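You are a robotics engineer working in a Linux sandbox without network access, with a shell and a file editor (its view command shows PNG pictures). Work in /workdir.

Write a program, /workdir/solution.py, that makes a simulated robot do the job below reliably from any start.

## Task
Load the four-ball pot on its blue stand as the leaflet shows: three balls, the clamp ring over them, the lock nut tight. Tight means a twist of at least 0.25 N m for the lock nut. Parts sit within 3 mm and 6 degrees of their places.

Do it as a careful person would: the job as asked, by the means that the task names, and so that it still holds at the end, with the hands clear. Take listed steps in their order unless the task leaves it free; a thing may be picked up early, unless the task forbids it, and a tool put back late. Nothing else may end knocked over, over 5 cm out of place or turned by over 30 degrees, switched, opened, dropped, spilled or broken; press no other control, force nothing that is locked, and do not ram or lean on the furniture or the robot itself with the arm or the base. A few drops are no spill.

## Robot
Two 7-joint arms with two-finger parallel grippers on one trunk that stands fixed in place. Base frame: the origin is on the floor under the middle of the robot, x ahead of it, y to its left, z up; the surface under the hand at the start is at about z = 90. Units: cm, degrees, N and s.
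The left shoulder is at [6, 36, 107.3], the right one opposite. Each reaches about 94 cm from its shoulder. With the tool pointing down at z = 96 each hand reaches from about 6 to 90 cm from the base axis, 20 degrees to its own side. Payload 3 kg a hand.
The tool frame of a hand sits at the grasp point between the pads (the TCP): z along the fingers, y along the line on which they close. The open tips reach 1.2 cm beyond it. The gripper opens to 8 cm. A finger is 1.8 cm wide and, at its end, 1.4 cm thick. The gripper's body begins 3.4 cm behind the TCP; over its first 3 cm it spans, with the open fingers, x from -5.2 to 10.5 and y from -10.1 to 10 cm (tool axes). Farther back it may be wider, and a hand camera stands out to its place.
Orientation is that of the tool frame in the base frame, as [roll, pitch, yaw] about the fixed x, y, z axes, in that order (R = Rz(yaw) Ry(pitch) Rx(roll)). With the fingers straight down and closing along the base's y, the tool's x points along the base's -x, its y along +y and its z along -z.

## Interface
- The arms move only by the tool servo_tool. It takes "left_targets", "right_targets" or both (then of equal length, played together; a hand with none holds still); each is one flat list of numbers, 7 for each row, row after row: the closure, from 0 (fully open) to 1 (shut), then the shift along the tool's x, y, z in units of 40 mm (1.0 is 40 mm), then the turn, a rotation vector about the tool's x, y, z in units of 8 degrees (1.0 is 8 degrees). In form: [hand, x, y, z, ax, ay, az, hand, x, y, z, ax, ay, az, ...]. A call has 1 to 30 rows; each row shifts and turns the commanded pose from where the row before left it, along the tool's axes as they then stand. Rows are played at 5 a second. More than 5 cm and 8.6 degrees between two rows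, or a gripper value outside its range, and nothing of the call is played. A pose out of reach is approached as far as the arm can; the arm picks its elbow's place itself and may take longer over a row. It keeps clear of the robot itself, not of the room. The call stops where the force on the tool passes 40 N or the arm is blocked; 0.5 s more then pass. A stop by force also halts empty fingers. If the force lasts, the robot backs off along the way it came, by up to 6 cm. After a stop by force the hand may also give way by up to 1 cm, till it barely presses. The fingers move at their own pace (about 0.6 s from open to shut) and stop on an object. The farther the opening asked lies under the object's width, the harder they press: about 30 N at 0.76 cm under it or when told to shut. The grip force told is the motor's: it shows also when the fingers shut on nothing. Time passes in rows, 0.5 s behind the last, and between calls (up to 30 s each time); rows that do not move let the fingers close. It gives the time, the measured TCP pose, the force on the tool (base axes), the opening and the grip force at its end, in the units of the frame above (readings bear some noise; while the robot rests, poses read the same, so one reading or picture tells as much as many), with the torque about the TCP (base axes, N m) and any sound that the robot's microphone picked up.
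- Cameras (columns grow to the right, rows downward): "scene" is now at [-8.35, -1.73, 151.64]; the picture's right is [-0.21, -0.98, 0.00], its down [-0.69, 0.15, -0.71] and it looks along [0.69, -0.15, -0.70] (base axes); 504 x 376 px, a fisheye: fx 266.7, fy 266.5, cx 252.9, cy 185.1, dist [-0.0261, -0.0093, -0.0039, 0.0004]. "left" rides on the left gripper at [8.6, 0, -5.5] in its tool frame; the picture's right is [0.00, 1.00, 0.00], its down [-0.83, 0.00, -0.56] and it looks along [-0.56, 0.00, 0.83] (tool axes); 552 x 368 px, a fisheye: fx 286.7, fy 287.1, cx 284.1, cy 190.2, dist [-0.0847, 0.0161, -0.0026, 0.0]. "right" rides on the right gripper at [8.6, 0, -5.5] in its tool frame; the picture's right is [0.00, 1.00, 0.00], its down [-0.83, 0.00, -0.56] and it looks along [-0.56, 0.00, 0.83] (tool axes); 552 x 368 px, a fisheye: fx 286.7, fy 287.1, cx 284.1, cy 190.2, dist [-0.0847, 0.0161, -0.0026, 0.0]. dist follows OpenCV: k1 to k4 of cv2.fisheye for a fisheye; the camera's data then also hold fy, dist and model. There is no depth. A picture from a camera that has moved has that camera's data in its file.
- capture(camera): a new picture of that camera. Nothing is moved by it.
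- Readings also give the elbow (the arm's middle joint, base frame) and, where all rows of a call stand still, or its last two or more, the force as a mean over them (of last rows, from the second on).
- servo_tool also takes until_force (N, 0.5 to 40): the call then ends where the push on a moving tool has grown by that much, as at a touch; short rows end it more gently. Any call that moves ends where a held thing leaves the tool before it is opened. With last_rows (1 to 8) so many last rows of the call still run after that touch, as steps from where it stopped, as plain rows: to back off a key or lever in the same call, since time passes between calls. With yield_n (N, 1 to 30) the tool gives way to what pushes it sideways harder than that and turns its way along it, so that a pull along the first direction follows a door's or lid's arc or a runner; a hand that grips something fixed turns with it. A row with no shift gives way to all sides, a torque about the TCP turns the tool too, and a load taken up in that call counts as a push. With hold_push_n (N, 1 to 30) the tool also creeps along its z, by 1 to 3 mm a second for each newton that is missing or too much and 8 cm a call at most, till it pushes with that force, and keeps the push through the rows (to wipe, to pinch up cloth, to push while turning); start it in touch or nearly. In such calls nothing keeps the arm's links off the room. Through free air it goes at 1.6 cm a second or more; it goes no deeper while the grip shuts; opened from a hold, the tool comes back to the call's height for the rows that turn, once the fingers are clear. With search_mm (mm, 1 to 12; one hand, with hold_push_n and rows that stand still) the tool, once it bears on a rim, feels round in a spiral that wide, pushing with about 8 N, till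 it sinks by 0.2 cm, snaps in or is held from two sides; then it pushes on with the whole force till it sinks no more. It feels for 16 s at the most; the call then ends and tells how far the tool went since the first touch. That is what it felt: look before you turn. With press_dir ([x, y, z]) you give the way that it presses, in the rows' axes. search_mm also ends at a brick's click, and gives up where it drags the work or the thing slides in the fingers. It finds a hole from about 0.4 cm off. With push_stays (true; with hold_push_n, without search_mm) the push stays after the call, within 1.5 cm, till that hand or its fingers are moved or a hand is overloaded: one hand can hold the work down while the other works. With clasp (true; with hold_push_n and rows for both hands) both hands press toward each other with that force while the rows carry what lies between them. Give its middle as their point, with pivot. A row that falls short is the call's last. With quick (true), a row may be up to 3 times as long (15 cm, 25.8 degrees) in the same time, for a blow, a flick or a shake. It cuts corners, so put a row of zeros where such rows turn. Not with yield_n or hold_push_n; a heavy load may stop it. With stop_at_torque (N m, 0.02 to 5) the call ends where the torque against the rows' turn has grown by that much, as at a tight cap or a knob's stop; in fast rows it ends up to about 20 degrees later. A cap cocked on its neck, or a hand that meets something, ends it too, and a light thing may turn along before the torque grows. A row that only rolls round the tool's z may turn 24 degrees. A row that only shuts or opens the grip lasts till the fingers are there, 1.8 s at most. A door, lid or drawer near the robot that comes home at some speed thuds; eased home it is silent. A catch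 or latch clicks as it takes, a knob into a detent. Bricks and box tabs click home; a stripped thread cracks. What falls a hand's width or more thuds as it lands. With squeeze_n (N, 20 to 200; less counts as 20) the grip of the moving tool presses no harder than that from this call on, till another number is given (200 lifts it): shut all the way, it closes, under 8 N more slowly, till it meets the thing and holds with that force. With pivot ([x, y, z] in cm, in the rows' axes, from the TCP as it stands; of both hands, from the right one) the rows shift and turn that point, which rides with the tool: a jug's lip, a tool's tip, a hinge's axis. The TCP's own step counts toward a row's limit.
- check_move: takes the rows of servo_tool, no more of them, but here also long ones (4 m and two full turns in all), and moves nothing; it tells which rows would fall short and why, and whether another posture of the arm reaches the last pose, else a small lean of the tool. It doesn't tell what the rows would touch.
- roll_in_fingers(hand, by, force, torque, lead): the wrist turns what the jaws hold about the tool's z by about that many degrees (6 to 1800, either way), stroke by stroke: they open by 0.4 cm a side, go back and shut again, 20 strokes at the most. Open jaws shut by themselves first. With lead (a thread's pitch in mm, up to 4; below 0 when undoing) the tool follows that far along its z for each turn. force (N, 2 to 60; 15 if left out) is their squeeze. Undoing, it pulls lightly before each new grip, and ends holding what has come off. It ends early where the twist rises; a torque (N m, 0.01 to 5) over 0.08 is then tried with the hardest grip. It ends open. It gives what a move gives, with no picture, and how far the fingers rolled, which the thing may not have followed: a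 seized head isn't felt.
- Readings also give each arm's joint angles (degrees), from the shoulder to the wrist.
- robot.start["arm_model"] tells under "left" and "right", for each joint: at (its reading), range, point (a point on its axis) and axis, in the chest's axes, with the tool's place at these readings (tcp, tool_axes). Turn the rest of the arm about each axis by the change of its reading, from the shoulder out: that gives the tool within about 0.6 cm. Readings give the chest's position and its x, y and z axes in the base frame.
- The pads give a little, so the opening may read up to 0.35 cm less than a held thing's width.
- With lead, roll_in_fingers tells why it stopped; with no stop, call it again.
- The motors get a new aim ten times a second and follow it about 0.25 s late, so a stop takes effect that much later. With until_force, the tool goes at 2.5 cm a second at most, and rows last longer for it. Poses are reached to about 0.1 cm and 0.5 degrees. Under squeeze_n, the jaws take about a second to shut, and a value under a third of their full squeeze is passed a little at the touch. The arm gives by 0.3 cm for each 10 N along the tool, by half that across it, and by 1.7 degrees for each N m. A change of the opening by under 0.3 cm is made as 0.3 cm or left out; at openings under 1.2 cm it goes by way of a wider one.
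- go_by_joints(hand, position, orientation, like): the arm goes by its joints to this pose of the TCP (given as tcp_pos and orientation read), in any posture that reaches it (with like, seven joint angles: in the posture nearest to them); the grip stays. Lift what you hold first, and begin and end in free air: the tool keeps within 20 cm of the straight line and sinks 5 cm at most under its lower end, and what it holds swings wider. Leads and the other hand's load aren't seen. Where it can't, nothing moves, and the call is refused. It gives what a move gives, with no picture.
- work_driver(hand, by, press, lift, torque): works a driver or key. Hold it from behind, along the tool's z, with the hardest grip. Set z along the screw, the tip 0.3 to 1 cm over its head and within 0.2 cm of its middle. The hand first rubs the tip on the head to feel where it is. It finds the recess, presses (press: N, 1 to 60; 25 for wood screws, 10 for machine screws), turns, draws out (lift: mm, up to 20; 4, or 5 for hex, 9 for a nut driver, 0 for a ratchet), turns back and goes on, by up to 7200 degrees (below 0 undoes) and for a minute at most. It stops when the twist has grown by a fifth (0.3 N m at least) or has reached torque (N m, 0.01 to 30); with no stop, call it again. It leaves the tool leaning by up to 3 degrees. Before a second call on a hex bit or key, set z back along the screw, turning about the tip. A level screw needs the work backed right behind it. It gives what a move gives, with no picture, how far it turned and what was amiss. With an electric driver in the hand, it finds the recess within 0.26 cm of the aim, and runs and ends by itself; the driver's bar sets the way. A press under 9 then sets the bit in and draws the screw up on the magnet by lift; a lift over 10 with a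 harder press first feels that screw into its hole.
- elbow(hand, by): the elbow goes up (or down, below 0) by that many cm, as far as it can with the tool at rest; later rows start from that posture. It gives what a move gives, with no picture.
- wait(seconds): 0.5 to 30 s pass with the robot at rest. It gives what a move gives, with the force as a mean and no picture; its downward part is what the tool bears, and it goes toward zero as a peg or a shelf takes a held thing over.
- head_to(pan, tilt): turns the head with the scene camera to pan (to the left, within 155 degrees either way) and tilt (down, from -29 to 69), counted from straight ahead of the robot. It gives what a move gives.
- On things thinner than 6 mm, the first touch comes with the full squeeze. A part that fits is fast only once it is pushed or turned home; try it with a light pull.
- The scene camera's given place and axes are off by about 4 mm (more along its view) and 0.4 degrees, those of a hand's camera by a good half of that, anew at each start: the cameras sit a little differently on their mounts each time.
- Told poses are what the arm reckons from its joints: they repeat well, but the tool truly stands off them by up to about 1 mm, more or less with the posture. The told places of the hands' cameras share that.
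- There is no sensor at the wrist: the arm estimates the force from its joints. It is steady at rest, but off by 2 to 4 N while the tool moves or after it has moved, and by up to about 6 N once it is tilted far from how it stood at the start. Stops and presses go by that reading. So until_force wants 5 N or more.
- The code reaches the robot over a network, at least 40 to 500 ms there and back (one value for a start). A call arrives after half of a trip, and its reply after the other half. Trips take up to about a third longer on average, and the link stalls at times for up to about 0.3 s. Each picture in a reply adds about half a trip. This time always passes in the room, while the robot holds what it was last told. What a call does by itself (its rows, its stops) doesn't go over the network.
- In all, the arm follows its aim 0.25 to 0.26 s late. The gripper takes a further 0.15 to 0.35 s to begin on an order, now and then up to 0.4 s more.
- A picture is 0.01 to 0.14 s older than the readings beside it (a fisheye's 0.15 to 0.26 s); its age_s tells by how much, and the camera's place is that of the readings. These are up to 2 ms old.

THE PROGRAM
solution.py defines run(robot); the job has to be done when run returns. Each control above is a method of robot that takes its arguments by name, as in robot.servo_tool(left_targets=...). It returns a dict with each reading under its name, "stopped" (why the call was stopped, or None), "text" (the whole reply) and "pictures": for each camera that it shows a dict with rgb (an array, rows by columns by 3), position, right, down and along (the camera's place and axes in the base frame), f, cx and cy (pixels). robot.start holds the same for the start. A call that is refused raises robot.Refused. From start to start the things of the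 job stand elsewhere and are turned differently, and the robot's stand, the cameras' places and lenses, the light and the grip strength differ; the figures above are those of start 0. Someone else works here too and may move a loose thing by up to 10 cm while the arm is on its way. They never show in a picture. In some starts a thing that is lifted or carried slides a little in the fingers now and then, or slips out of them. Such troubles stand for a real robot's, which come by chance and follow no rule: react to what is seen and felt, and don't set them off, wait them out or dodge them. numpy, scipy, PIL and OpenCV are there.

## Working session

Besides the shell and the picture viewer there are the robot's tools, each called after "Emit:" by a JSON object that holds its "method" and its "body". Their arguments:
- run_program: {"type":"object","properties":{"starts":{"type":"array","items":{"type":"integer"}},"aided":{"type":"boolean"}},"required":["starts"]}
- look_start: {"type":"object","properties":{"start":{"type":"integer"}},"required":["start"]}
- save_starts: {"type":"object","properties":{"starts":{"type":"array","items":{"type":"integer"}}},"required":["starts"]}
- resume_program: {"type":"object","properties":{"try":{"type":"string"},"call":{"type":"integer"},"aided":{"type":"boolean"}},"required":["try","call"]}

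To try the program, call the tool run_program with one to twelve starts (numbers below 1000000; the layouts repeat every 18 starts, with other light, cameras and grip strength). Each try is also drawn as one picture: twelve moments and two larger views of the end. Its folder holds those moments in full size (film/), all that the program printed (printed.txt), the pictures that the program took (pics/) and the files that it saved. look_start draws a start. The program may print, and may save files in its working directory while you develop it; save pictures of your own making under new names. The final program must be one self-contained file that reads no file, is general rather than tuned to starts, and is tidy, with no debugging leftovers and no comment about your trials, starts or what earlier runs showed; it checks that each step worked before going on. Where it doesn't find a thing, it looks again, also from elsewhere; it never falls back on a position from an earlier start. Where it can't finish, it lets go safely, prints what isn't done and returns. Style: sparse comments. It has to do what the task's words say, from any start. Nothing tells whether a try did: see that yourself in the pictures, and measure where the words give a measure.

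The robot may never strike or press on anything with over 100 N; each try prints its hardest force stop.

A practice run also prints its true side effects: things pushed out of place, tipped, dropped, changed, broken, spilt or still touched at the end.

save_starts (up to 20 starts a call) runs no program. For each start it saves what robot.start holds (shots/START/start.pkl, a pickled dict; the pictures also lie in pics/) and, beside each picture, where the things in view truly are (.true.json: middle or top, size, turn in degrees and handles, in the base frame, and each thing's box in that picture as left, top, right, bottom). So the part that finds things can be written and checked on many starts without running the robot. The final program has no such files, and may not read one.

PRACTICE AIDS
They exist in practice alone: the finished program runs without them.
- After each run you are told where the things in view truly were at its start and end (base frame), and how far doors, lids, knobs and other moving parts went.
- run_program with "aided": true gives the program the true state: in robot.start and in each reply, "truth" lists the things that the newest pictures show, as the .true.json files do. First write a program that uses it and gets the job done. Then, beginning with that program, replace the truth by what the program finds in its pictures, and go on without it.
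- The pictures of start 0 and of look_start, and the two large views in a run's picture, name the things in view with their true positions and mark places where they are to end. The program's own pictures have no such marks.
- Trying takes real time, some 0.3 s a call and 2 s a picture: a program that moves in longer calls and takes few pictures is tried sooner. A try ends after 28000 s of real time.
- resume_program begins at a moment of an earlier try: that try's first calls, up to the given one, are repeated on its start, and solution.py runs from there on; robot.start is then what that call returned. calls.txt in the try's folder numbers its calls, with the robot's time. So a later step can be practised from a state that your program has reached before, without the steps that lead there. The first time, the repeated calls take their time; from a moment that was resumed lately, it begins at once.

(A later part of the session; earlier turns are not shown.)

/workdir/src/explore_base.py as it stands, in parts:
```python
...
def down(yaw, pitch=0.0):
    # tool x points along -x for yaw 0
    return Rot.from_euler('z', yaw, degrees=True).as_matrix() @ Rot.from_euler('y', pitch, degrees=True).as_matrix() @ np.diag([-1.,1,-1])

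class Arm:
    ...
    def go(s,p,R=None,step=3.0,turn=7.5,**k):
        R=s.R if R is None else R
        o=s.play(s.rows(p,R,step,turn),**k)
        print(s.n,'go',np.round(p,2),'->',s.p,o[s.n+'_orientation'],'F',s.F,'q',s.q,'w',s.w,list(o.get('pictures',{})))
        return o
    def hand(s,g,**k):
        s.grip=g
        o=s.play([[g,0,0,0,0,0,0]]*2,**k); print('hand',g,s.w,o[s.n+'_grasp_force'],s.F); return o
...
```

View /workdir/v/a.png

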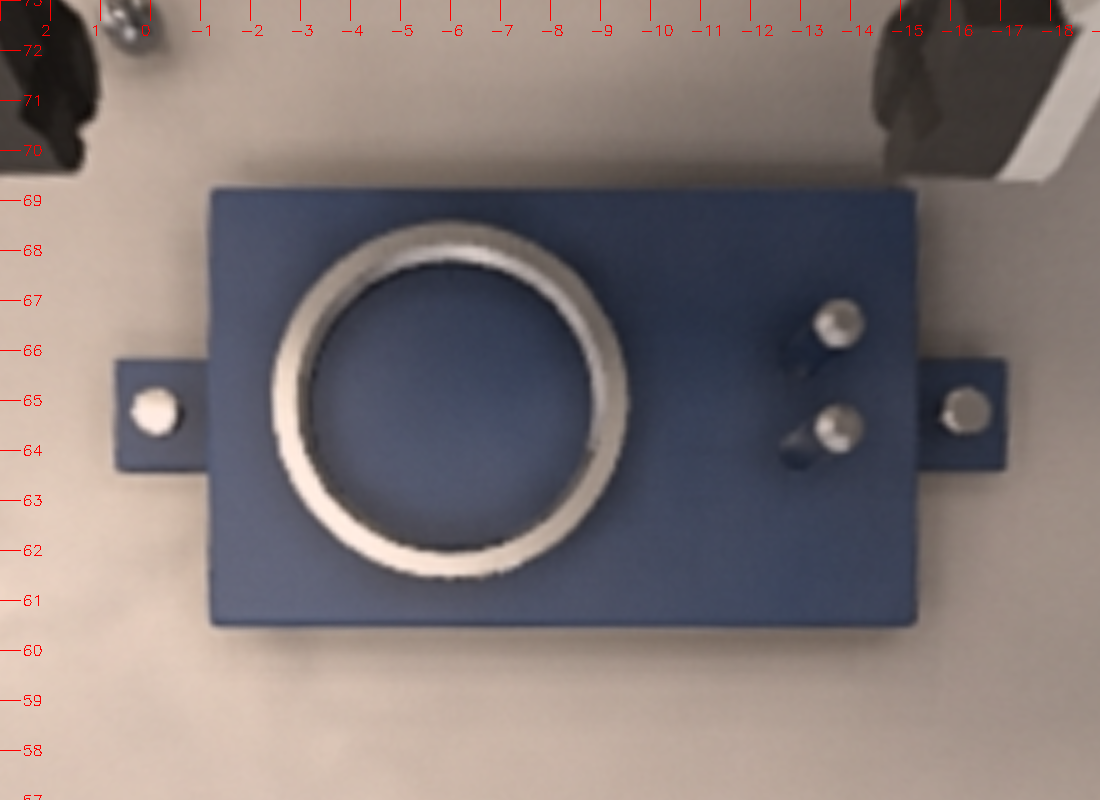

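View /workdir/v/b.png

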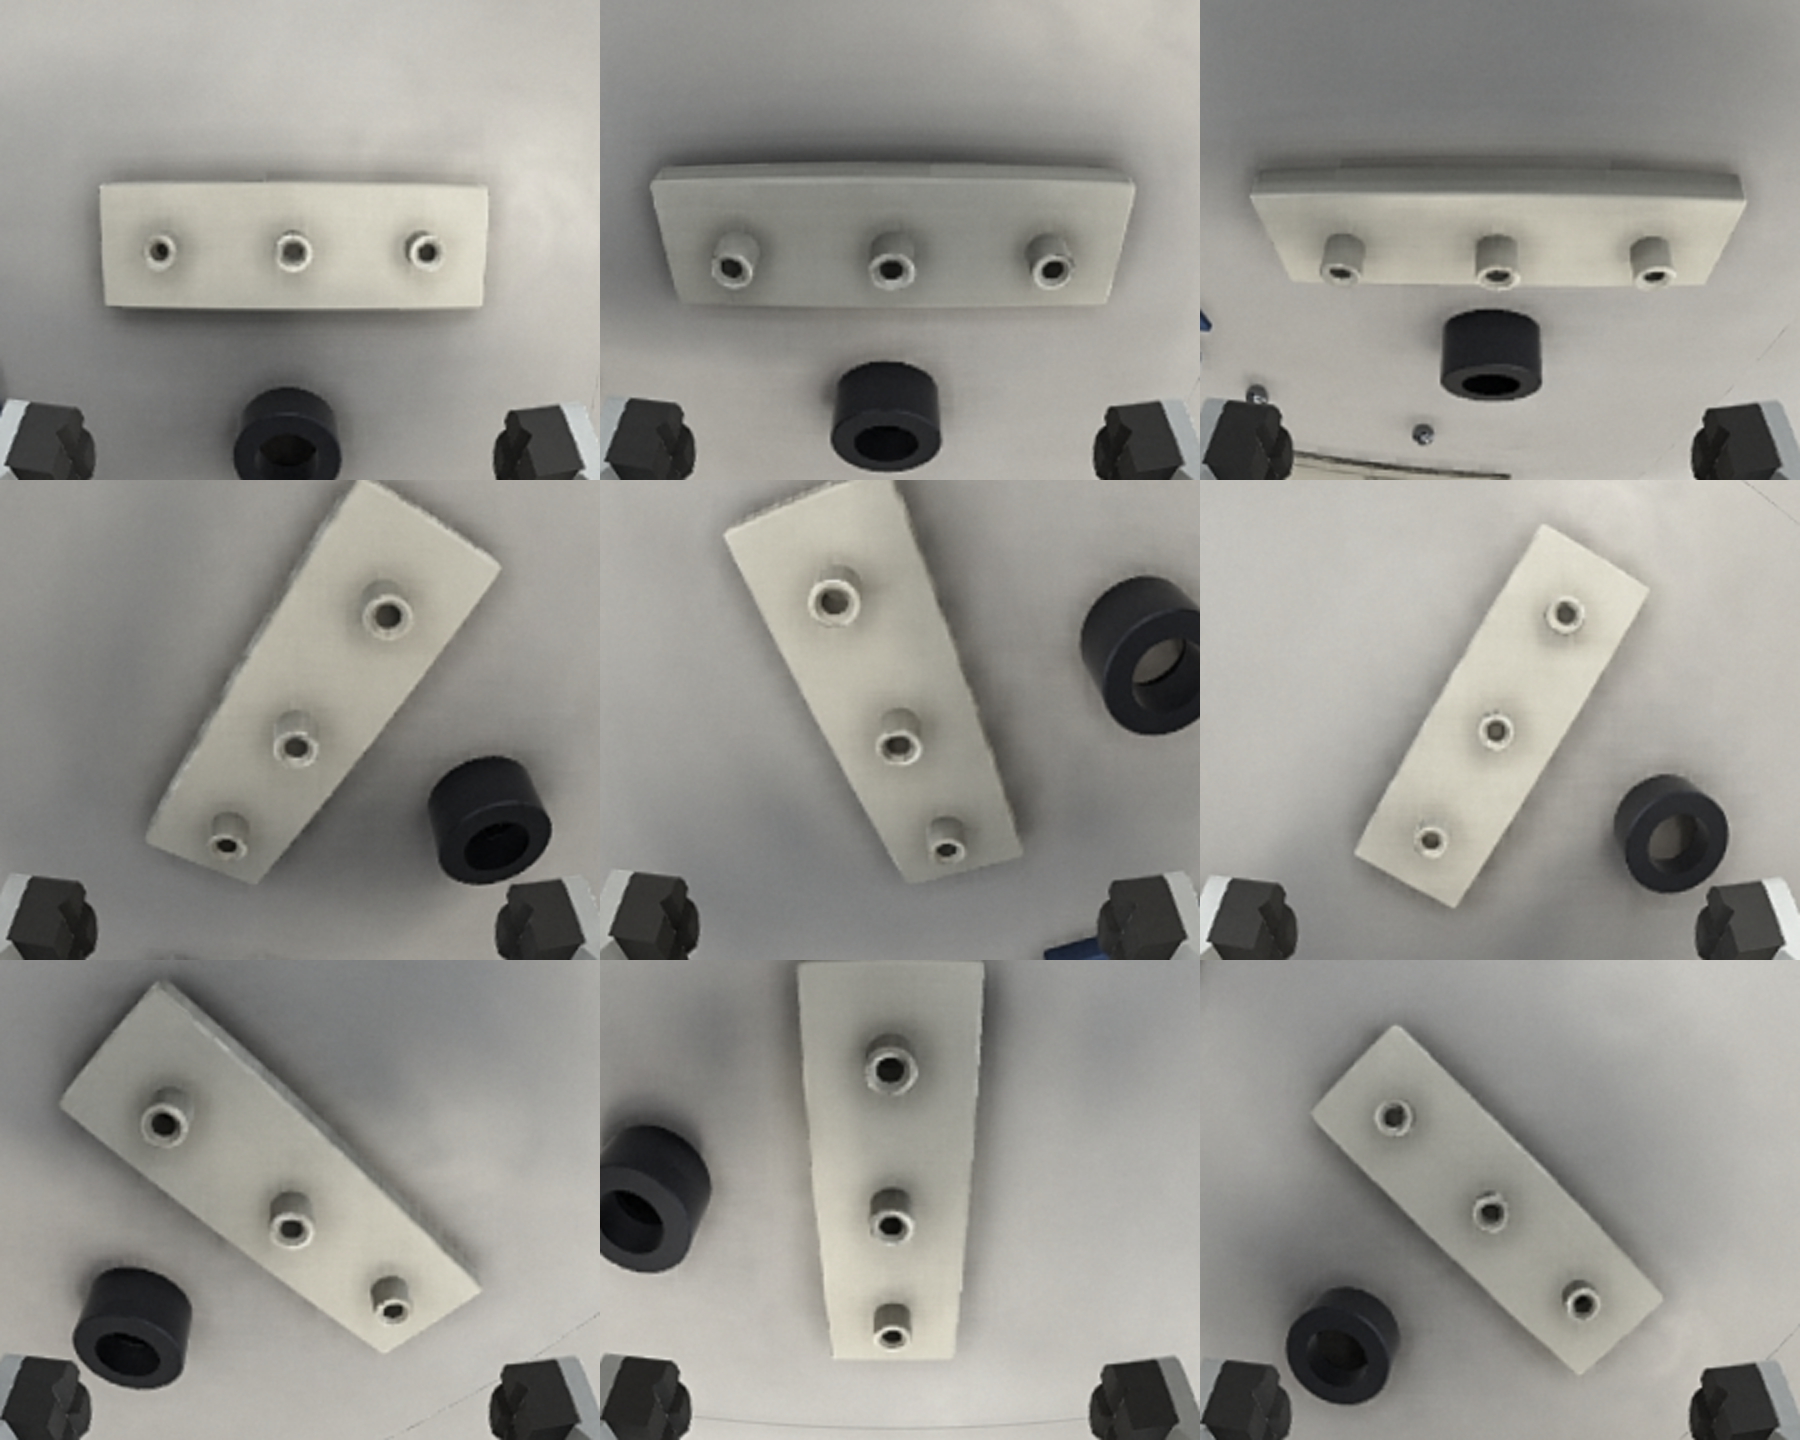

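```bash
cd /workdir; cat src/explore_base.py > solution.py; cat >> solution.py <<'EOF'
def tr(o,names=('ball pot','test ball','clamp ring','lock nut')):
    for t in o.get('truth') or []:
        if t['name'] in names: print('    ',t['name'],t['centre'],t['yaw'],t['tilt'],t['foot_top_z'])
def fine(a,p,R):
    a.go(p,R); 
    for i in range(2): a.go(p,R)
def run(robot):
    L=Arm(robot,'left'); R=Arm(robot,'right')
    def snap(a=R): o=robot.capture(camera=a.n); tr(o)
    L.go([45,40,125],down(0))
    for i in range(3): L.go(L.p)
    pot=np.array([49.67,-26.41]); seat=np.array([65,-6.])
    Rg=down(-13)
    R.go([*pot,100],Rg); fine(R,[*pot,95],Rg); snap()
    R.go([*pot,92.2],Rg,step=1)
    o=R.hand(1.0); print(o['text']); snap()
    R.go([*pot,97.5],Rg,step=1.5); snap()
    Rp=down(-90)
    R.go([*seat,97.5],Rp); fine(R,[*seat,96.5],Rp); snap()
    o=R.go([*seat,93.0],Rp,step=.3,until_force=6); print(o['text']); snap()
    R.hand(0.0); R.go([*seat,99],Rp); snap()
    for b,yaw in (([50,-17.4],0),([73.1,.7],-45)):
        Rb=down(yaw); R.grip=1-3/8
        R.go([*b,99],Rb); fine(R,[*b,94],Rb); snap()
        o=R.go([*b,91.0],Rb,step=.3,until_force=5); print(o['text'])
        R.go(R.p+[0,0,.1],Rb); snap()
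        o=R.hand(1.0,squeeze_n=20);print(o['text']); snap()
        R.go([*b,97.5],Rb,step=1.5)
        R.go([*seat,97.5],Rb); snap()
        o=R.go([*seat,95],Rb,step=.3,until_force=5); print(o['text'])
        R.go(R.p+[0,0,.2],Rb); snap()
        o=R.hand(1-2.2/8); print(o['text']); R.go([*seat,101],Rb); snap()
EOF
```

```text
(no output)
```

Emit:
{"method": "run_program", "body": {"starts": [0], "aided": true}}

```text
start 0: the program ran to its end; ended at 76 s after 62 calls; force stops 0; side effects: none; picture: runs/005_start0/film.png
truly, at the start (base frame, cm): ball pot middle [54.4, -27.5, 91.8], turned -13.0 degrees; test ball middle [77.6, 9.0, 90.6], turned 80.0 degrees; test ball middle [73.1, 0.7, 90.6], turned 94.0 degrees; test ball middle [50.0, -17.4, 90.6], turned -1.0 degrees; clamp ring middle [65.9, 12.8, 91.0], turned 10.0 degrees; lock nut middle [50.7, -8.0, 91.0], turned 78.0 degrees; filter funnel middle [66.8, -49.5, 93.7], turned -90.0 degrees; ball rest middle [59.0, 13.0, 91.0], turned -90.0 degrees; yellow membrane cassette middle [57.6, -51.5, 90.5], turned -90.0 degrees; filter funnel middle [66.4, -57.0, 93.7], turned -90.0 degrees; blue membrane cassette middle [57.0, -58.0, 90.5], turned -90.0 degrees; filter funnel middle [66.0, -64.5, 93.7], turned -90.0 degrees; red membrane cassette middle [58.2, -64.5, 90.5], turned -90.0 degrees
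truly, at the end (base frame, cm): ball pot middle [60.9, -31.8, 91.8], turned -21.0 degrees; test ball middle [77.6, 9.0, 90.6], turned 80.0 degrees; test ball middle [64.3, -8.1, 91.8], turned -69.0 degrees; test ball middle [66.8, -7.4, 91.8], turned 101.0 degrees; clamp ring middle [65.9, 12.8, 91.0], turned 10.0 degrees; lock nut middle [50.7, -8.0, 91.0], turned 78.0 degrees; ball rest middle [59.0, 13.0, 91.0], turned -90.0 degrees; four-ball pot leaflet middle [95.0, -8.4, 103.3], turned -103.0 degrees; computer mouse middle [43.0, 62.8, 91.9], turned -95.0 degrees; filter funnel middle [66.8, -49.5, 93.7], turned -90.0 degrees
_force: [1.5, -0.1, 0.8]
left_moment: [-0.01, 0.18, -0.2]
left_opening: 7.99
left_grasp_force: 0.1
left_joint angles: [1.2, -29.4, -5.3, 121.4, -2.4, 87.9, -3.4]
left_elbow: [-2.38, 36.91, 138.9]
right_tcp_pos: [64.99, -6.0, 94.99]
right_orientation: [180.0, 0.1, 135.0]
right_wrist_force: [1.4, 0.3, -0.1]
right_moment: [0.02, 0.16, 0.0]
right_opening: 1.15
right_grasp_force: 18.0
right_joint angles: [24.1, 26.7, 3.3, 99.8, -2.0, 53.5, 73.2]
right_elbow: [25.5, -26.8, 131.8]
right joints allow a turn about the tool's z of: [50.0, -310.0]
chest position: [0.01, 0.0, 107.31]
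chest axes: [[1.0, 0.0, 0.0], [0.0, 1.0, 0.0], [0.0, 0.0, 1.0]]
head pan, tilt: [-12.1, 44.8]
right go [64.99 -6.   95.19] -> [64.97 -5.98 95.21] [179.9, 0.1, 135.0] F [1.5 0.  0.1] q [24.1, 26.5, 3.3, 99.7, -2.0, 53.7, 73.2] w 1.15 []
     ball pot [60.9, -31.8, 91.8] -21.0 0 [90.0, 93.6]
     test ball [77.6, 9.0, 90.6] 80.0 0 [90.0, 91.3]
     test ball [65.0, -6.0, 94.5] 94.0 1 [93.8, 95.1]
     test ball [65.1, -6.0, 91.8] -1.0 2 [91.2, 92.5]
     clamp ring [65.9, 12.8, 91.0] 10.0 0 [90.0, 92.1]
     lock nut [50.7, -8.0, 91.0] 78.0 0 [90.0, 92.1]
hand 0.725 2.26 0.0 [1.  0.5 0.2]
time_s: 74.8
left_tcp_pos: [45.02, 40.01, 125.01]
left_orientation: [-179.8, 0.0, 179.9]
left_wrist_force: [1.5, -0.1, 0.8]
left_mean force: [1.49, -0.1, 0.86]
left_moment: [-0.01, 0.17, -0.2]
left_opening: 7.99
left_grasp_force: 0.0
left_joint angles: [1.2, -29.4, -5.3, 121.4, -2.4, 87.9, -3.4]
left_elbow: [-2.38, 36.9, 138.91]
right_tcp_pos: [64.96, -5.96, 95.22]
right_orientation: [-179.9, -0.1, 135.0]
right_wrist_force: [1.0, 0.5, 0.2]
right_mean force: [1.11, 0.38, 0.17]
right_moment: [-0.03, 0.22, 0.0]
right_opening: 2.26
right_grasp_force: 0.0
right_joint angles: [24.0, 26.6, 3.4, 99.5, -1.8, 54.1, 73.1]
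right_elbow: [25.49, -26.82, 131.88]
right joints allow a turn about the tool's z of: [50.0, -310.0]
chest position: [0.01, 0.0, 107.31]
chest axes: [[1.0, 0.0, 0.0], [0.0, 1.0, 0.0], [0.0, 0.0, 1.0]]
head pan, tilt: [-12.1, 44.8]
right go [ 65.  -6. 101.] -> [ 65.03  -5.99 100.97] [-179.9, -0.1, 135.0] F [ 1.9  0.4 -0.6] q [23.9, 22.9, 3.5, 96.3, -1.4, 61.0, 72.8] w 2.26 []
     ball pot [60.9, -31.8, 91.8] -21.0 0 [90.0, 93.6]
     test ball [77.6, 9.0, 90.6] 80.0 0 [90.0, 91.3]
     test ball [64.3, -8.1, 91.8] -69.0 120 [90.9, 92.8]
     test ball [66.8, -7.4, 91.8] 101.0 153 [90.9, 92.7]
     clamp ring [65.9, 12.8, 91.0] 10.0 0 [90.0, 92.1]
     lock nut [50.7, -8.0, 91.0] 78.0 0 [90.0, 92.1]
```

```bash
cd /workdir; grep -E "^(left go|right go|hand|    |STOP)" runs/005_start0/printed.txt | grep -v -E "clamp|lock nut" | cut -c1-200
```

```text
left go [ 45  40 125] -> [ 44.98  39.98 125.03] [-179.7, 0.2, 179.9] F [ 0.8  0.3 -0.2] q [1.2, -29.6, -5.4, 121.5, -2.3, 87.8, -3.5] w 7.99 []
left go [ 44.98  39.98 125.03] -> [ 45.01  39.97 125.03] [-179.8, 0.0, 179.9] F [ 0.4  0.6 -0.1] q [1.2, -29.4, -5.3, 121.4, -2.4, 88.0, -3.4] w 7.99 []
left go [ 45.01  39.97 125.03] -> [ 45.01  39.97 125.03] [-179.8, 0.0, 179.9] F [ 0.5  0.6 -0.2] q [1.2, -29.4, -5.3, 121.4, -2.4, 88.0, -3.4] w 7.99 []
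left go [ 45.01  39.97 125.03] -> [ 45.01  39.97 125.03] [-179.8, 0.0, 179.9] F [ 0.6  0.6 -0.1] q [1.2, -29.4, -5.3, 121.4, -2.4, 88.0, -3.4] w 7.99 []
right go [ 49.67 -26.41 100.  ] -> [ 49.7  -26.38  99.96] [180.0, 0.1, 166.9] F [ 0.8 -0.7 -0.4] q [5.3, -11.7, 7.1, 143.1, 1.8, 48.5, 24.2] w 7.99 []
right go [ 49.67 -26.41  95.  ] -> [ 49.65 -26.45  95.08] [180.0, 0.0, 166.9] F [0.9 1.  0.3] q [5.1, -6.4, 7.3, 145.9, 1.3, 40.6, 24.5] w 7.99 []
right go [ 49.67 -26.41  95.  ] -> [ 49.63 -26.43  95.  ] [180.0, 0.0, 166.9] F [1.5 0.6 0. ] q [5.1, -6.4, 7.3, 145.9, 1.2, 40.4, 24.5] w 7.99 []
right go [ 49.67 -26.41  95.  ] -> [ 49.65 -26.32  94.9 ] [-180.0, 0.0, 167.4] F [1.4 0.8 0.2] q [5.2, -6.2, 7.3, 145.9, 1.2, 40.2, 24.2] w 7.99 []
     ball pot [60.9, -31.8, 91.8] -21.0 0 [90.0, 93.6]
     test ball [77.6, 9.0, 90.6] 80.0 0 [90.0, 91.3]
     test ball [73.1, 0.7, 90.6] 94.0 0 [90.0, 91.3]
     test ball [50.0, -17.4, 90.6] -1.0 0 [90.0, 91.3]
right go [ 49.67 -26.41  92.2 ] -> [ 49.67 -26.52  92.23] [-180.0, -0.1, 166.9] F [-0.2  1.9  0.3] q [5.0, -2.7, 7.3, 146.8, 0.6, 35.9, 24.9] w 7.99 []
hand 1.0 0.0 23.1 [-0.1  1.6  0.1]
     ball pot [60.9, -31.8, 91.8] -21.0 0 [90.0, 93.6]
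     test ball [77.6, 9.0, 90.6] 80.0 0 [90.0, 91.3]
     test ball [50.0, -17.4, 90.6] -1.0 0 [90.0, 91.3]
right go [ 49.67 -26.41  97.5 ] -> [ 49.68 -26.4   97.5 ] [-180.0, 0.0, 166.9] F [ 1.3  1.1 -1.3] q [5.2, -9.2, 7.2, 144.6, 1.7, 44.5, 24.3] w 0.0 []
     ball pot [60.9, -31.8, 91.8] -21.0 0 [90.0, 93.6]
     test ball [77.6, 9.0, 90.6] 80.0 0 [90.0, 91.3]
     test ball [73.1, 0.7, 90.6] 94.0 0 [90.0, 91.3]
     test ball [50.0, -17.4, 90.6] -1.0 0 [90.0, 91.3]
right go [65.  -6.  97.5] -> [65.   -5.98 97.43] [-179.6, 0.2, 89.9] F [ 1.4 -0.1 -0.2] q [21.6, 25.4, 6.2, 98.0, -3.2, 57.2, 119.1] w 0.0 []
right go [65.  -6.  96.5] -> [64.93 -6.07 96.59] [179.7, -0.2, 90.1] F [ 0.7 -0.2 -0.6] q [21.4, 25.4, 6.2, 99.5, -3.2, 54.9, 118.8] w 0.0 []
right go [65.  -6.  96.5] -> [65.08 -5.98 96.49] [179.7, -0.2, 90.1] F [ 1.1  0.1 -0.8] q [21.5, 25.7, 6.2, 99.2, -3.2, 54.9, 118.8] w 0.0 []
right go [65.  -6.  96.5] -> [64.99 -5.97 96.45] [-179.7, 0.2, 90.1] F [ 1.5  0.3 -0.9] q [21.6, 25.9, 6.2, 98.7, -3.3, 55.9, 118.9] w 0.0 []
     ball pot [60.9, -31.8, 91.8] -21.0 0 [90.0, 93.6]
     test ball [77.6, 9.0, 90.6] 80.0 0 [90.0, 91.3]
     test ball [73.1, 0.7, 90.6] 94.0 0 [90.0, 91.3]
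     test ball [50.0, -17.4, 90.6] -1.0 0 [90.0, 91.3]
right go [65. -6. 93.] -> [65.01 -5.93 92.99] [-179.7, 0.2, 90.1] F [ 1.4  0.6 -0.1] q [21.8, 28.6, 5.9, 99.9, -3.6, 52.0, 119.1] w 0.0 []
     ball pot [60.9, -31.8, 91.8] -21.0 0 [90.0, 93.6]
     test ball [73.1, 0.7, 90.6] 94.0 0 [90.0, 91.3]
     test ball [50.0, -17.4, 90.6] -1.0 0 [90.0, 91.3]
hand 0.0 7.99 0.0 [ 1.3  0.  -0.2]
right go [65. -6. 99.] -> [65.02 -5.94 99.04] [-180.0, 0.2, 89.6] F [ 2.2 -0.2 -0.4] q [22.0, 24.2, 5.8, 97.4, -3.0, 58.6, 119.3] w 7.99 []
     ball pot [60.9, -31.8, 91.8] -21.0 0 [90.0, 93.6]
     test ball [77.6, 9.0, 90.6] 80.0 0 [90.0, 91.3]
     test ball [73.1, 0.7, 90.6] 94.0 0 [90.0, 91.3]
     test ball [50.0, -17.4, 90.6] -1.0 0 [90.0, 91.3]
right go [ 50.  -17.4  99. ] -> [ 50.07 -17.48  98.98] [179.8, 0.2, -179.7] F [ 1.9  1.2 -1.1] q [12.5, -5.8, 10.2, 138.4, 1.6, 47.1, 21.3] w 2.96 []
right go [ 50.  -17.4  94. ] -> [ 49.92 -17.42  94.  ] [-179.8, -0.5, -179.9] F [-0.6  0.2 -0.7] q [12.4, -0.2, 10.6, 140.3, 0.0, 40.5, 22.9] w 2.96 []
right go [ 50.  -17.4  94. ] -> [ 50.03 -17.41  94.04] [179.8, 0.2, 179.5] F [-0.4  0.1 -1.2] q [12.4, -0.5, 10.5, 140.7, 0.3, 39.5, 23.1] w 2.96 []
right go [ 50.  -17.4  94. ] -> [ 50.01 -17.3   93.9 ] [-179.7, 0.0, -179.9] F [-0.2  0.1 -1.1] q [12.5, -0.1, 10.6, 140.4, -0.5, 39.8, 23.4] w 2.96 []
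     ball pot [60.9, -31.8, 91.8] -21.0 0 [90.0, 93.6]
     test ball [50.0, -17.4, 90.6] -1.0 0 [90.0, 91.3]
STOP stopped in row 10 (right hand): the force on the tool changed by as much as was asked; the commanded pose now lies on the row's line, as far along as the tool got
right go [ 50.  -17.4  91. ] -> [ 50.01 -17.44  91.24] [179.9, 0.1, -179.9] F [-0.2  0.9  0.7] q [12.3, 3.1, 10.5, 141.5, -0.9, 35.3, 23.4] w 2.96 []
right go [ 50.01 -17.44  91.34] -> [ 50.02 -17.45  91.33] [179.8, 0.2, -179.9] F [-0.2  0.6  0. ] q [12.3, 2.9, 10.5, 141.5, -0.8, 35.4, 23.3] w 2.96 []
     ball pot [60.9, -31.8, 91.8] -21.0 0 [90.0, 93.6]
     test ball [50.0, -17.4, 90.6] -1.0 0 [90.0, 91.3]
hand 1.0 1.15 18.7 [0.  0.9 0.1]
     ball pot [60.9, -31.8, 91.8] -21.0 0 [90.0, 93.6]
     test ball [50.0, -17.4, 90.6] -1.0 2 [90.0, 91.3]
right go [ 50.  -17.4  97.5] -> [ 50.   -17.39  97.55] [-179.8, -0.3, -179.9] F [ 1.7 -0.4 -0.8] q [12.4, -4.2, 10.6, 138.8, 1.0, 45.8, 22.1] w 1.15 []
right go [65.  -6.  97.5] -> [64.99 -6.01 97.53] [-179.9, 0.0, -179.9] F [ 0.4  0.5 -0.2] q [17.0, 25.4, 11.4, 98.3, -5.8, 56.9, 30.4] w 1.15 []
     ball pot [60.9, -31.8, 91.8] -21.0 0 [90.0, 93.6]
     test ball [77.6, 9.0, 90.6] 80.0 0 [90.0, 91.3]
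     test ball [73.1, 0.7, 90.6] 94.0 0 [90.0, 91.3]
     test ball [65.0, -6.0, 96.8] -1.0 2 [96.1, 97.4]
right go [65. -6. 95.] -> [65.07 -6.06 95.03] [180.0, 0.0, 179.8] F [ 0.3 -0.2 -0.1] q [17.2, 27.2, 11.1, 99.5, -6.3, 53.9, 30.9] w 1.15 []
right go [65.07 -6.06 95.23] -> [65.07 -6.07 95.2 ] [180.0, 0.0, -179.9] F [ 0.8  0.1 -0.5] q [17.1, 27.0, 11.1, 99.4, -6.2, 54.2, 30.6] w 1.15 []
     ball pot [60.9, -31.8, 91.8] -21.0 0 [90.0, 93.6]
     test ball [77.6, 9.0, 90.6] 80.0 0 [90.0, 91.3]
     test ball [73.1, 0.7, 90.6] 94.0 0 [90.0, 91.3]
     test ball [65.1, -6.0, 94.5] -1.0 2 [93.9, 95.2]
hand 0.725 2.26 0.0 [ 0.8  0.2 -0.4]
right go [ 65.  -6. 101.] -> [ 64.94  -5.99 100.95] [180.0, 0.0, -179.9] F [ 0.4  0.9 -0.9] q [17.0, 23.1, 11.6, 96.5, -5.2, 60.9, 30.0] w 2.26 []
     ball pot [60.9, -31.8, 91.8] -21.0 0 [90.0, 93.6]
     test ball [77.6, 9.0, 90.6] 80.0 0 [90.0, 91.3]
     test ball [73.1, 0.7, 90.6] 94.0 0 [90.0, 91.3]
     test ball [65.1, -6.0, 91.8] -1.0 2 [91.2, 92.5]
right go [73.1  0.7 99. ] -> [73.08  0.69 99.09] [179.9, 0.2, 134.8] F [ 0.6  0.8 -0.7] q [26.4, 46.2, 3.7, 61.1, -2.9, 72.6, 75.1] w 3.03 []
right go [73.1  0.7 94. ] -> [73.12  0.67 93.96] [-180.0, -0.2, 134.9] F [ 0.9  1.  -0.6] q [26.3, 48.6, 3.7, 64.4, -2.8, 67.1, 74.9] w 3.03 []
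right go [73.1  0.7 94. ] -> [73.16  0.78 94.03] [180.0, -0.2, 135.0] F [ 1.4  0.5 -1. ] q [26.4, 48.7, 3.7, 64.1, -2.8, 67.3, 74.9] w 3.03 []
right go [73.1  0.7 94. ] -> [73.1   0.66 94.05] [179.6, 0.2, 135.0] F [ 1.4  0.9 -1. ] q [26.4, 48.0, 3.6, 65.4, -3.0, 66.3, 75.0] w 3.03 []
     ball pot [60.9, -31.8, 91.8] -21.0 0 [90.0, 93.6]
     test ball [77.6, 9.0, 90.6] 80.0 0 [90.0, 91.3]
     test ball [73.1, 0.7, 90.6] 94.0 0 [90.0, 91.3]
     test ball [65.1, -6.0, 91.8] -1.0 2 [91.2, 92.5]
STOP stopped in row 11 (right hand): the force on the tool changed by as much as was asked; the commanded pose now lies on the row's line, as far along as the tool got
right go [73.1  0.7 91. ] -> [73.1   0.7  91.23] [-179.8, 0.1, 135.0] F [ 1.6 -0.4 -0.1] q [26.5, 50.3, 3.4, 65.5, -3.0, 64.5, 75.1] w 3.03 []
right go [73.1   0.7  91.33] -> [73.1   0.71 91.32] [-179.8, 0.1, 135.0] F [ 1.3  0.  -1. ] q [26.6, 50.2, 3.4, 65.4, -3.0, 64.6, 75.1] w 3.03 []
     ball pot [60.9, -31.8, 91.8] -21.0 0 [90.0, 93.6]
     test ball [77.6, 9.0, 90.6] 80.0 0 [90.0, 91.3]
     test ball [73.1, 0.7, 90.6] 94.0 0 [90.0, 91.3]
     test ball [65.1, -6.0, 91.8] -1.0 2 [91.2, 92.5]
hand 1.0 1.15 17.7 [ 1.3  0.  -0.8]
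     ball pot [60.9, -31.8, 91.8] -21.0 0 [90.0, 93.6]
     test ball [77.6, 9.0, 90.6] 80.0 0 [90.0, 91.3]
     test ball [73.1, 0.7, 90.6] 94.0 0 [90.0, 91.3]
     test ball [65.1, -6.0, 91.8] -1.0 2 [91.2, 92.5]
right go [73.1  0.7 97.5] -> [73.07  0.63 97.51] [179.9, -0.2, 135.0] F [ 0.8  0.9 -1. ] q [26.5, 46.6, 3.5, 62.7, -2.5, 70.7, 74.7] w 1.15 []
right go [65.  -6.  97.5] -> [65.01 -6.06 97.51] [179.9, 0.0, 135.0] F [1.7 0.3 0.2] q [23.9, 24.9, 3.4, 98.6, -1.7, 56.5, 73.0] w 1.15 []
     ball pot [60.9, -31.8, 91.8] -21.0 0 [90.0, 93.6]
     test ball [77.6, 9.0, 90.6] 80.0 0 [90.0, 91.3]
     test ball [65.0, -6.0, 96.8] 94.0 1 [96.1, 97.4]
     test ball [65.1, -6.0, 91.8] -1.0 2 [91.2, 92.5]
right go [65. -6. 95.] -> [64.99 -6.   94.99] [180.0, 0.1, 135.0] F [ 1.4  0.3 -0.1] q [24.1, 26.7, 3.3, 99.8, -2.0, 53.5, 73.2] w 1.15 []
right go [64.99 -6.   95.19] -> [64.97 -5.98 95.21] [179.9, 0.1, 135.0] F [1.5 0.  0.1] q [24.1, 26.5, 3.3, 99.7, -2.0, 53.7, 73.2] w 1.15 []
     ball pot [60.9, -31.8, 91.8] -21.0 0 [90.0, 93.6]
     test ball [77.6, 9.0, 90.6] 80.0 0 [90.0, 91.3]
     test ball [65.0, -6.0, 94.5] 94.0 1 [93.8, 95.1]
     test ball [65.1, -6.0, 91.8] -1.0 2 [91.2, 92.5]
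hand 0.725 2.26 0.0 [1.  0.5 0.2]
right go [ 65.  -6. 101.] -> [ 65.03  -5.99 100.97] [-179.9, -0.1, 135.0] F [ 1.9  0.4 -0.6] q [23.9, 22.9, 3.5, 96.3, -1.4, 61.0, 72.8] w 2.26 []
     ball pot [60.9, -31.8, 91.8] -21.0 0 [90.0, 93.6]
     test ball [77.6, 9.0, 90.6] 80.0 0 [90.0, 91.3]
     test ball [64.3, -8.1, 91.8] -69.0 120 [90.9, 92.8]
     test ball [66.8, -7.4, 91.8] 101.0 153 [90.9, 92.7]
```

View /workdir/runs/005_start0/film.png

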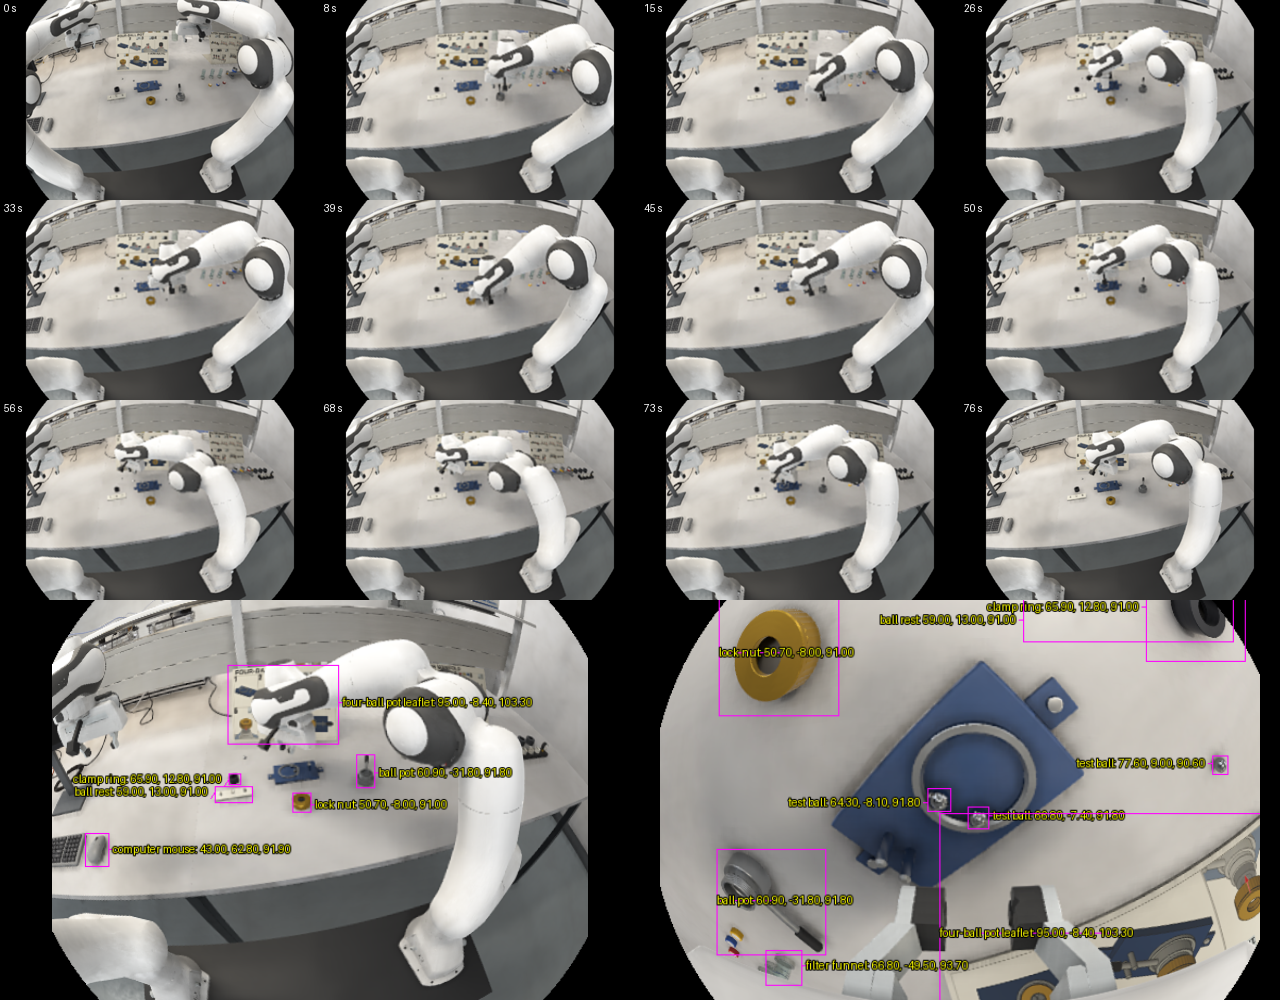

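```bash
cd /workdir; cat src/explore_base.py > solution.py; cat >> solution.py <<'EOF'
def tr(o,names=('ball pot','test ball','clamp ring','lock nut')):
    for t in o.get('truth') or []:
        if t['name'] in names: print('    ',t['name'],t['centre'],t['yaw'],t['tilt'],t['foot_top_z'])
def run(robot):
    L=Arm(robot,'left'); R=Arm(robot,'right')
    def snap(a=R,names=('ball pot','test ball','clamp ring','lock nut')): o=robot.capture(camera=a.n); tr(o,names); return o
    def where(name,near=None,a=R):
        ts=[t for t in snap(a,(name,))['truth'] if t['name']==name]
        t=ts[0] if near is None else min(ts,key=lambda t:np.hypot(*(np.array(t['centre'][:2])-near)))
        c=np.array(t['centre'][:2])
        if name=='ball pot': c-=4.85*np.array([np.cos(np.radians(t['yaw'])),np.sin(np.radians(t['yaw']))])
        return c,t['yaw']
    def hover(name,near,z,yaw=None,a=R):
        c,y=where(name,near,a)
        while True:
            Rg=down(y if yaw is None else yaw)
            a.go([*c,z+4],Rg); a.go([*c,z],Rg)
            c2,y=where(name,c,a)
            if np.hypot(*(c2-c))<.15: return c,Rg
            print('MOVED'); c=c2; a.go(a.p+[0,0,4])
    L.go([45,40,125],down(0))
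    seat=np.array([65,-6.])
    pot,Rg=hover('ball pot',None,96)
    R.go([*pot,92.2],Rg,step=1)
    o=R.hand(1.0); snap(R,('ball pot',))
    R.go([*pot,97.5],Rg,step=1.5); snap(R,('ball pot',))
    Rp=down(-90)
    R.go([*seat,97.5],Rp); R.go([*seat,96.5],Rp); snap(R,('ball pot',))
    o=R.go([*seat,93.0],Rp,step=.3,until_force=6); snap(R,('ball pot',))
    R.hand(0.0); R.go([*seat,99],Rp); snap(R,('ball pot',))
    for k,(b,yaw) in enumerate((([50,-17.4],0),([73.1,.7],-45),([77.6,9],0))):
        R.grip=1-3/8
        b,Rb=hover('test ball',b,95,yaw)
        o=R.go([*b,91.35],Rb,step=.5,until_force=5)
        o=R.hand(1.0,squeeze_n=20)
        R.go([*b,97.5],Rb,step=1.5)
        off=.7*np.array([np.cos(k*2.094),np.sin(k*2.094)])
        Rb=down(k*120 if k<1 else (-60 if k==1 else 60))
        R.go([*(seat+off),97.5],Rb); snap(R,('test ball',))
        o=R.go([*(seat+off),95],Rb,step=.3,until_force=5)
        R.go(R.p+[0,0,.2],Rb); snap(R,('test ball',))
        o=R.hand(1-2.2/8); R.go([*seat,101],Rb); snap(R,('test ball','ball pot'))
    R.go([*seat,103],down(0,20)); snap(R,())
    R.grip=1-6/8
    c,Rg=hover('clamp ring',None,95,0)
    R.go([*c,92.6],Rg,step=1); R.hand(1.0); snap(R,('clamp ring',))
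    R.go([*c,98.5],Rg,step=1.5); R.go([*seat,98.5],Rg); snap(R,('clamp ring',))
    o=R.go([*seat,95],Rg,step=.2,until_force=5); snap()
    R.hand(1-5/8); snap(); R.go([*seat,101],Rg); snap(R,())
    R.grip=0
    c,Rg=hover('lock nut',None,96,0)
    R.go([*c,91.6],Rg,step=1); R.hand(1.0); snap(R,('lock nut',))
    R.go([*c,98.5],Rg,step=1.5); R.go([*seat,98.5],Rg); snap(R,('lock nut',))
    o=R.go([*seat,95],Rg,step=.2,until_force=5); snap()
EOF
```

```text
(no output)
```

Emit:
{"method": "run_program", "body": {"starts": [0], "aided": true}}

```text
start 0: the program ran to its end; ended at 119 s after 93 calls; force stops 0; side effects: fb nut is still touched; picture: runs/006_start0/film.png
truly, at the start (base frame, cm): ball pot middle [54.4, -27.5, 91.8], turned -13.0 degrees; test ball middle [77.6, 9.0, 90.6], turned 80.0 degrees; test ball middle [73.1, 0.7, 90.6], turned 94.0 degrees; test ball middle [50.0, -17.4, 90.6], turned -1.0 degrees; clamp ring middle [65.9, 12.8, 91.0], turned 10.0 degrees; lock nut middle [50.7, -8.0, 91.0], turned 78.0 degrees; filter funnel middle [66.8, -49.5, 93.7], turned -90.0 degrees; ball rest middle [59.0, 13.0, 91.0], turned -90.0 degrees; yellow membrane cassette middle [57.6, -51.5, 90.5], turned -90.0 degrees; filter funnel middle [66.4, -57.0, 93.7], turned -90.0 degrees; blue membrane cassette middle [57.0, -58.0, 90.5], turned -90.0 degrees; filter funnel middle [66.0, -64.5, 93.7], turned -90.0 degrees; red membrane cassette middle [58.2, -64.5, 90.5], turned -90.0 degrees
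truly, at the end (base frame, cm): ball pot middle [65.0, -10.8, 93.0], turned -90.0 degrees; test ball middle [77.6, 9.0, 90.6], turned 80.0 degrees; test ball middle [65.6, -5.8, 93.8], turned 22.0 degrees; clamp ring middle [65.0, -5.9, 94.7], turned 11.0 degrees; lock nut middle [65.0, -5.9, 95.9], turned 79.0 degrees; ball rest middle [59.0, 13.0, 91.0], turned -90.0 degrees; four-ball pot leaflet middle [95.0, -8.4, 103.3], turned -103.0 degrees; computer mouse middle [43.0, 62.8, 91.9], turned -95.0 degrees; filter funnel middle [66.8, -49.5, 93.7], turned -90.0 degrees
 by as much as was asked; the commanded pose now lies on the row's line, as far along as the tool got
right go [65. -6. 95.] -> [65.12 -5.98 96.33] [179.9, 0.0, -179.7] F [1.2 0.3 0.3] q [24.5, 25.9, 2.8, 98.9, -1.4, 55.2, 27.5] w 3.51 []
     ball pot [65.0, -10.8, 93.0] -90.0 0 [91.2, 94.8]
     test ball [77.6, 9.0, 90.6] 80.0 0 [90.0, 91.3]
     test ball [65.7, -6.4, 93.8] 19.0 33 [92.9, 94.8]
     clamp ring [65.1, -6.0, 94.8] 10.0 0 [93.7, 95.8]
     lock nut [50.7, -8.0, 91.0] 78.0 0 [90.0, 92.1]
hand 0.375 5.0 0.1 [1.8 0.4 0.4]
     ball pot [65.0, -10.8, 93.0] -90.0 0 [91.2, 94.8]
     test ball [77.6, 9.0, 90.6] 80.0 0 [90.0, 91.3]
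     test ball [65.7, -6.4, 93.8] 19.0 32 [92.9, 94.8]
     clamp ring [65.1, -6.0, 94.7] 10.0 0 [93.7, 95.8]
     lock nut [50.7, -8.0, 91.0] 78.0 0 [90.0, 92.1]
right go [ 65.  -6. 101.] -> [ 65.04  -5.99 100.98] [180.0, 0.0, 179.8] F [ 2.   0.4 -0.3] q [24.5, 22.9, 2.8, 96.3, -1.2, 60.8, 27.9] w 5.0 []
     lock nut [50.7, -8.0, 91.0] 78.0 0 [90.0, 92.1]
right go [ 50.7  -8.  100. ] -> [50.65 -8.03 99.97] [179.9, 0.1, 179.8] F [ 1.4 -0.2  0. ] q [26.7, 1.3, 5.4, 128.3, -0.2, 50.3, 32.4] w 7.99 []
right go [50.7 -8.  96. ] -> [50.67 -8.02 96.04] [-179.6, -0.1, -179.7] F [0.3 0.4 0.1] q [26.7, 5.1, 5.5, 129.9, -1.1, 45.4, 32.6] w 7.99 []
     lock nut [50.7, -8.0, 91.0] 78.0 0 [90.0, 92.1]
right go [50.7 -8.  91.6] -> [50.74 -8.03 91.59] [179.9, 0.0, 179.8] F [ 0.5 -0.2 -0.9] q [26.5, 9.8, 5.4, 131.5, -1.4, 38.7, 33.2] w 7.99 []
hand 1.0 5.51 17.8 [ 0.7 -0.8 -1.3]
     lock nut [50.7, -7.9, 91.0] 78.0 0 [90.0, 92.1]
right go [50.7 -8.  98.5] -> [50.67 -8.06 98.51] [180.0, 0.1, 179.8] F [ 1.4  0.6 -1.9] q [26.2, 2.6, 5.8, 129.0, -0.4, 48.4, 32.5] w 5.48 []
right go [65.  -6.  98.5] -> [65.01 -5.99 98.5 ] [179.9, 0.1, -179.7] F [ 0.4  0.5 -2.5] q [23.6, 24.4, 3.9, 97.9, -1.9, 57.6, 27.8] w 5.48 []
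     lock nut [64.9, -6.0, 97.9] 78.0 0 [96.8, 98.9]
STOP stopped in row 13 (right hand): the force on the tool changed by as much as was asked; the commanded pose now lies on the row's line, as far along as the tool got
right go [65. -6. 95.] -> [65.06 -5.93 96.38] [-180.0, 0.1, -179.7] F [ 1.2  0.1 -0.5] q [23.7, 25.8, 3.8, 98.9, -2.0, 55.2, 27.9] w 5.48 []
     ball pot [65.0, -10.8, 93.0] -90.0 0 [91.2, 94.8]
     test ball [77.6, 9.0, 90.6] 80.0 0 [90.0, 91.3]
     test ball [65.6, -5.8, 93.8] 22.0 10 [93.0, 94.6]
     clamp ring [65.0, -5.9, 94.7] 11.0 0 [93.7, 95.8]
     lock nut [65.0, -5.9, 95.9] 79.0 0 [94.8, 96.9]
```

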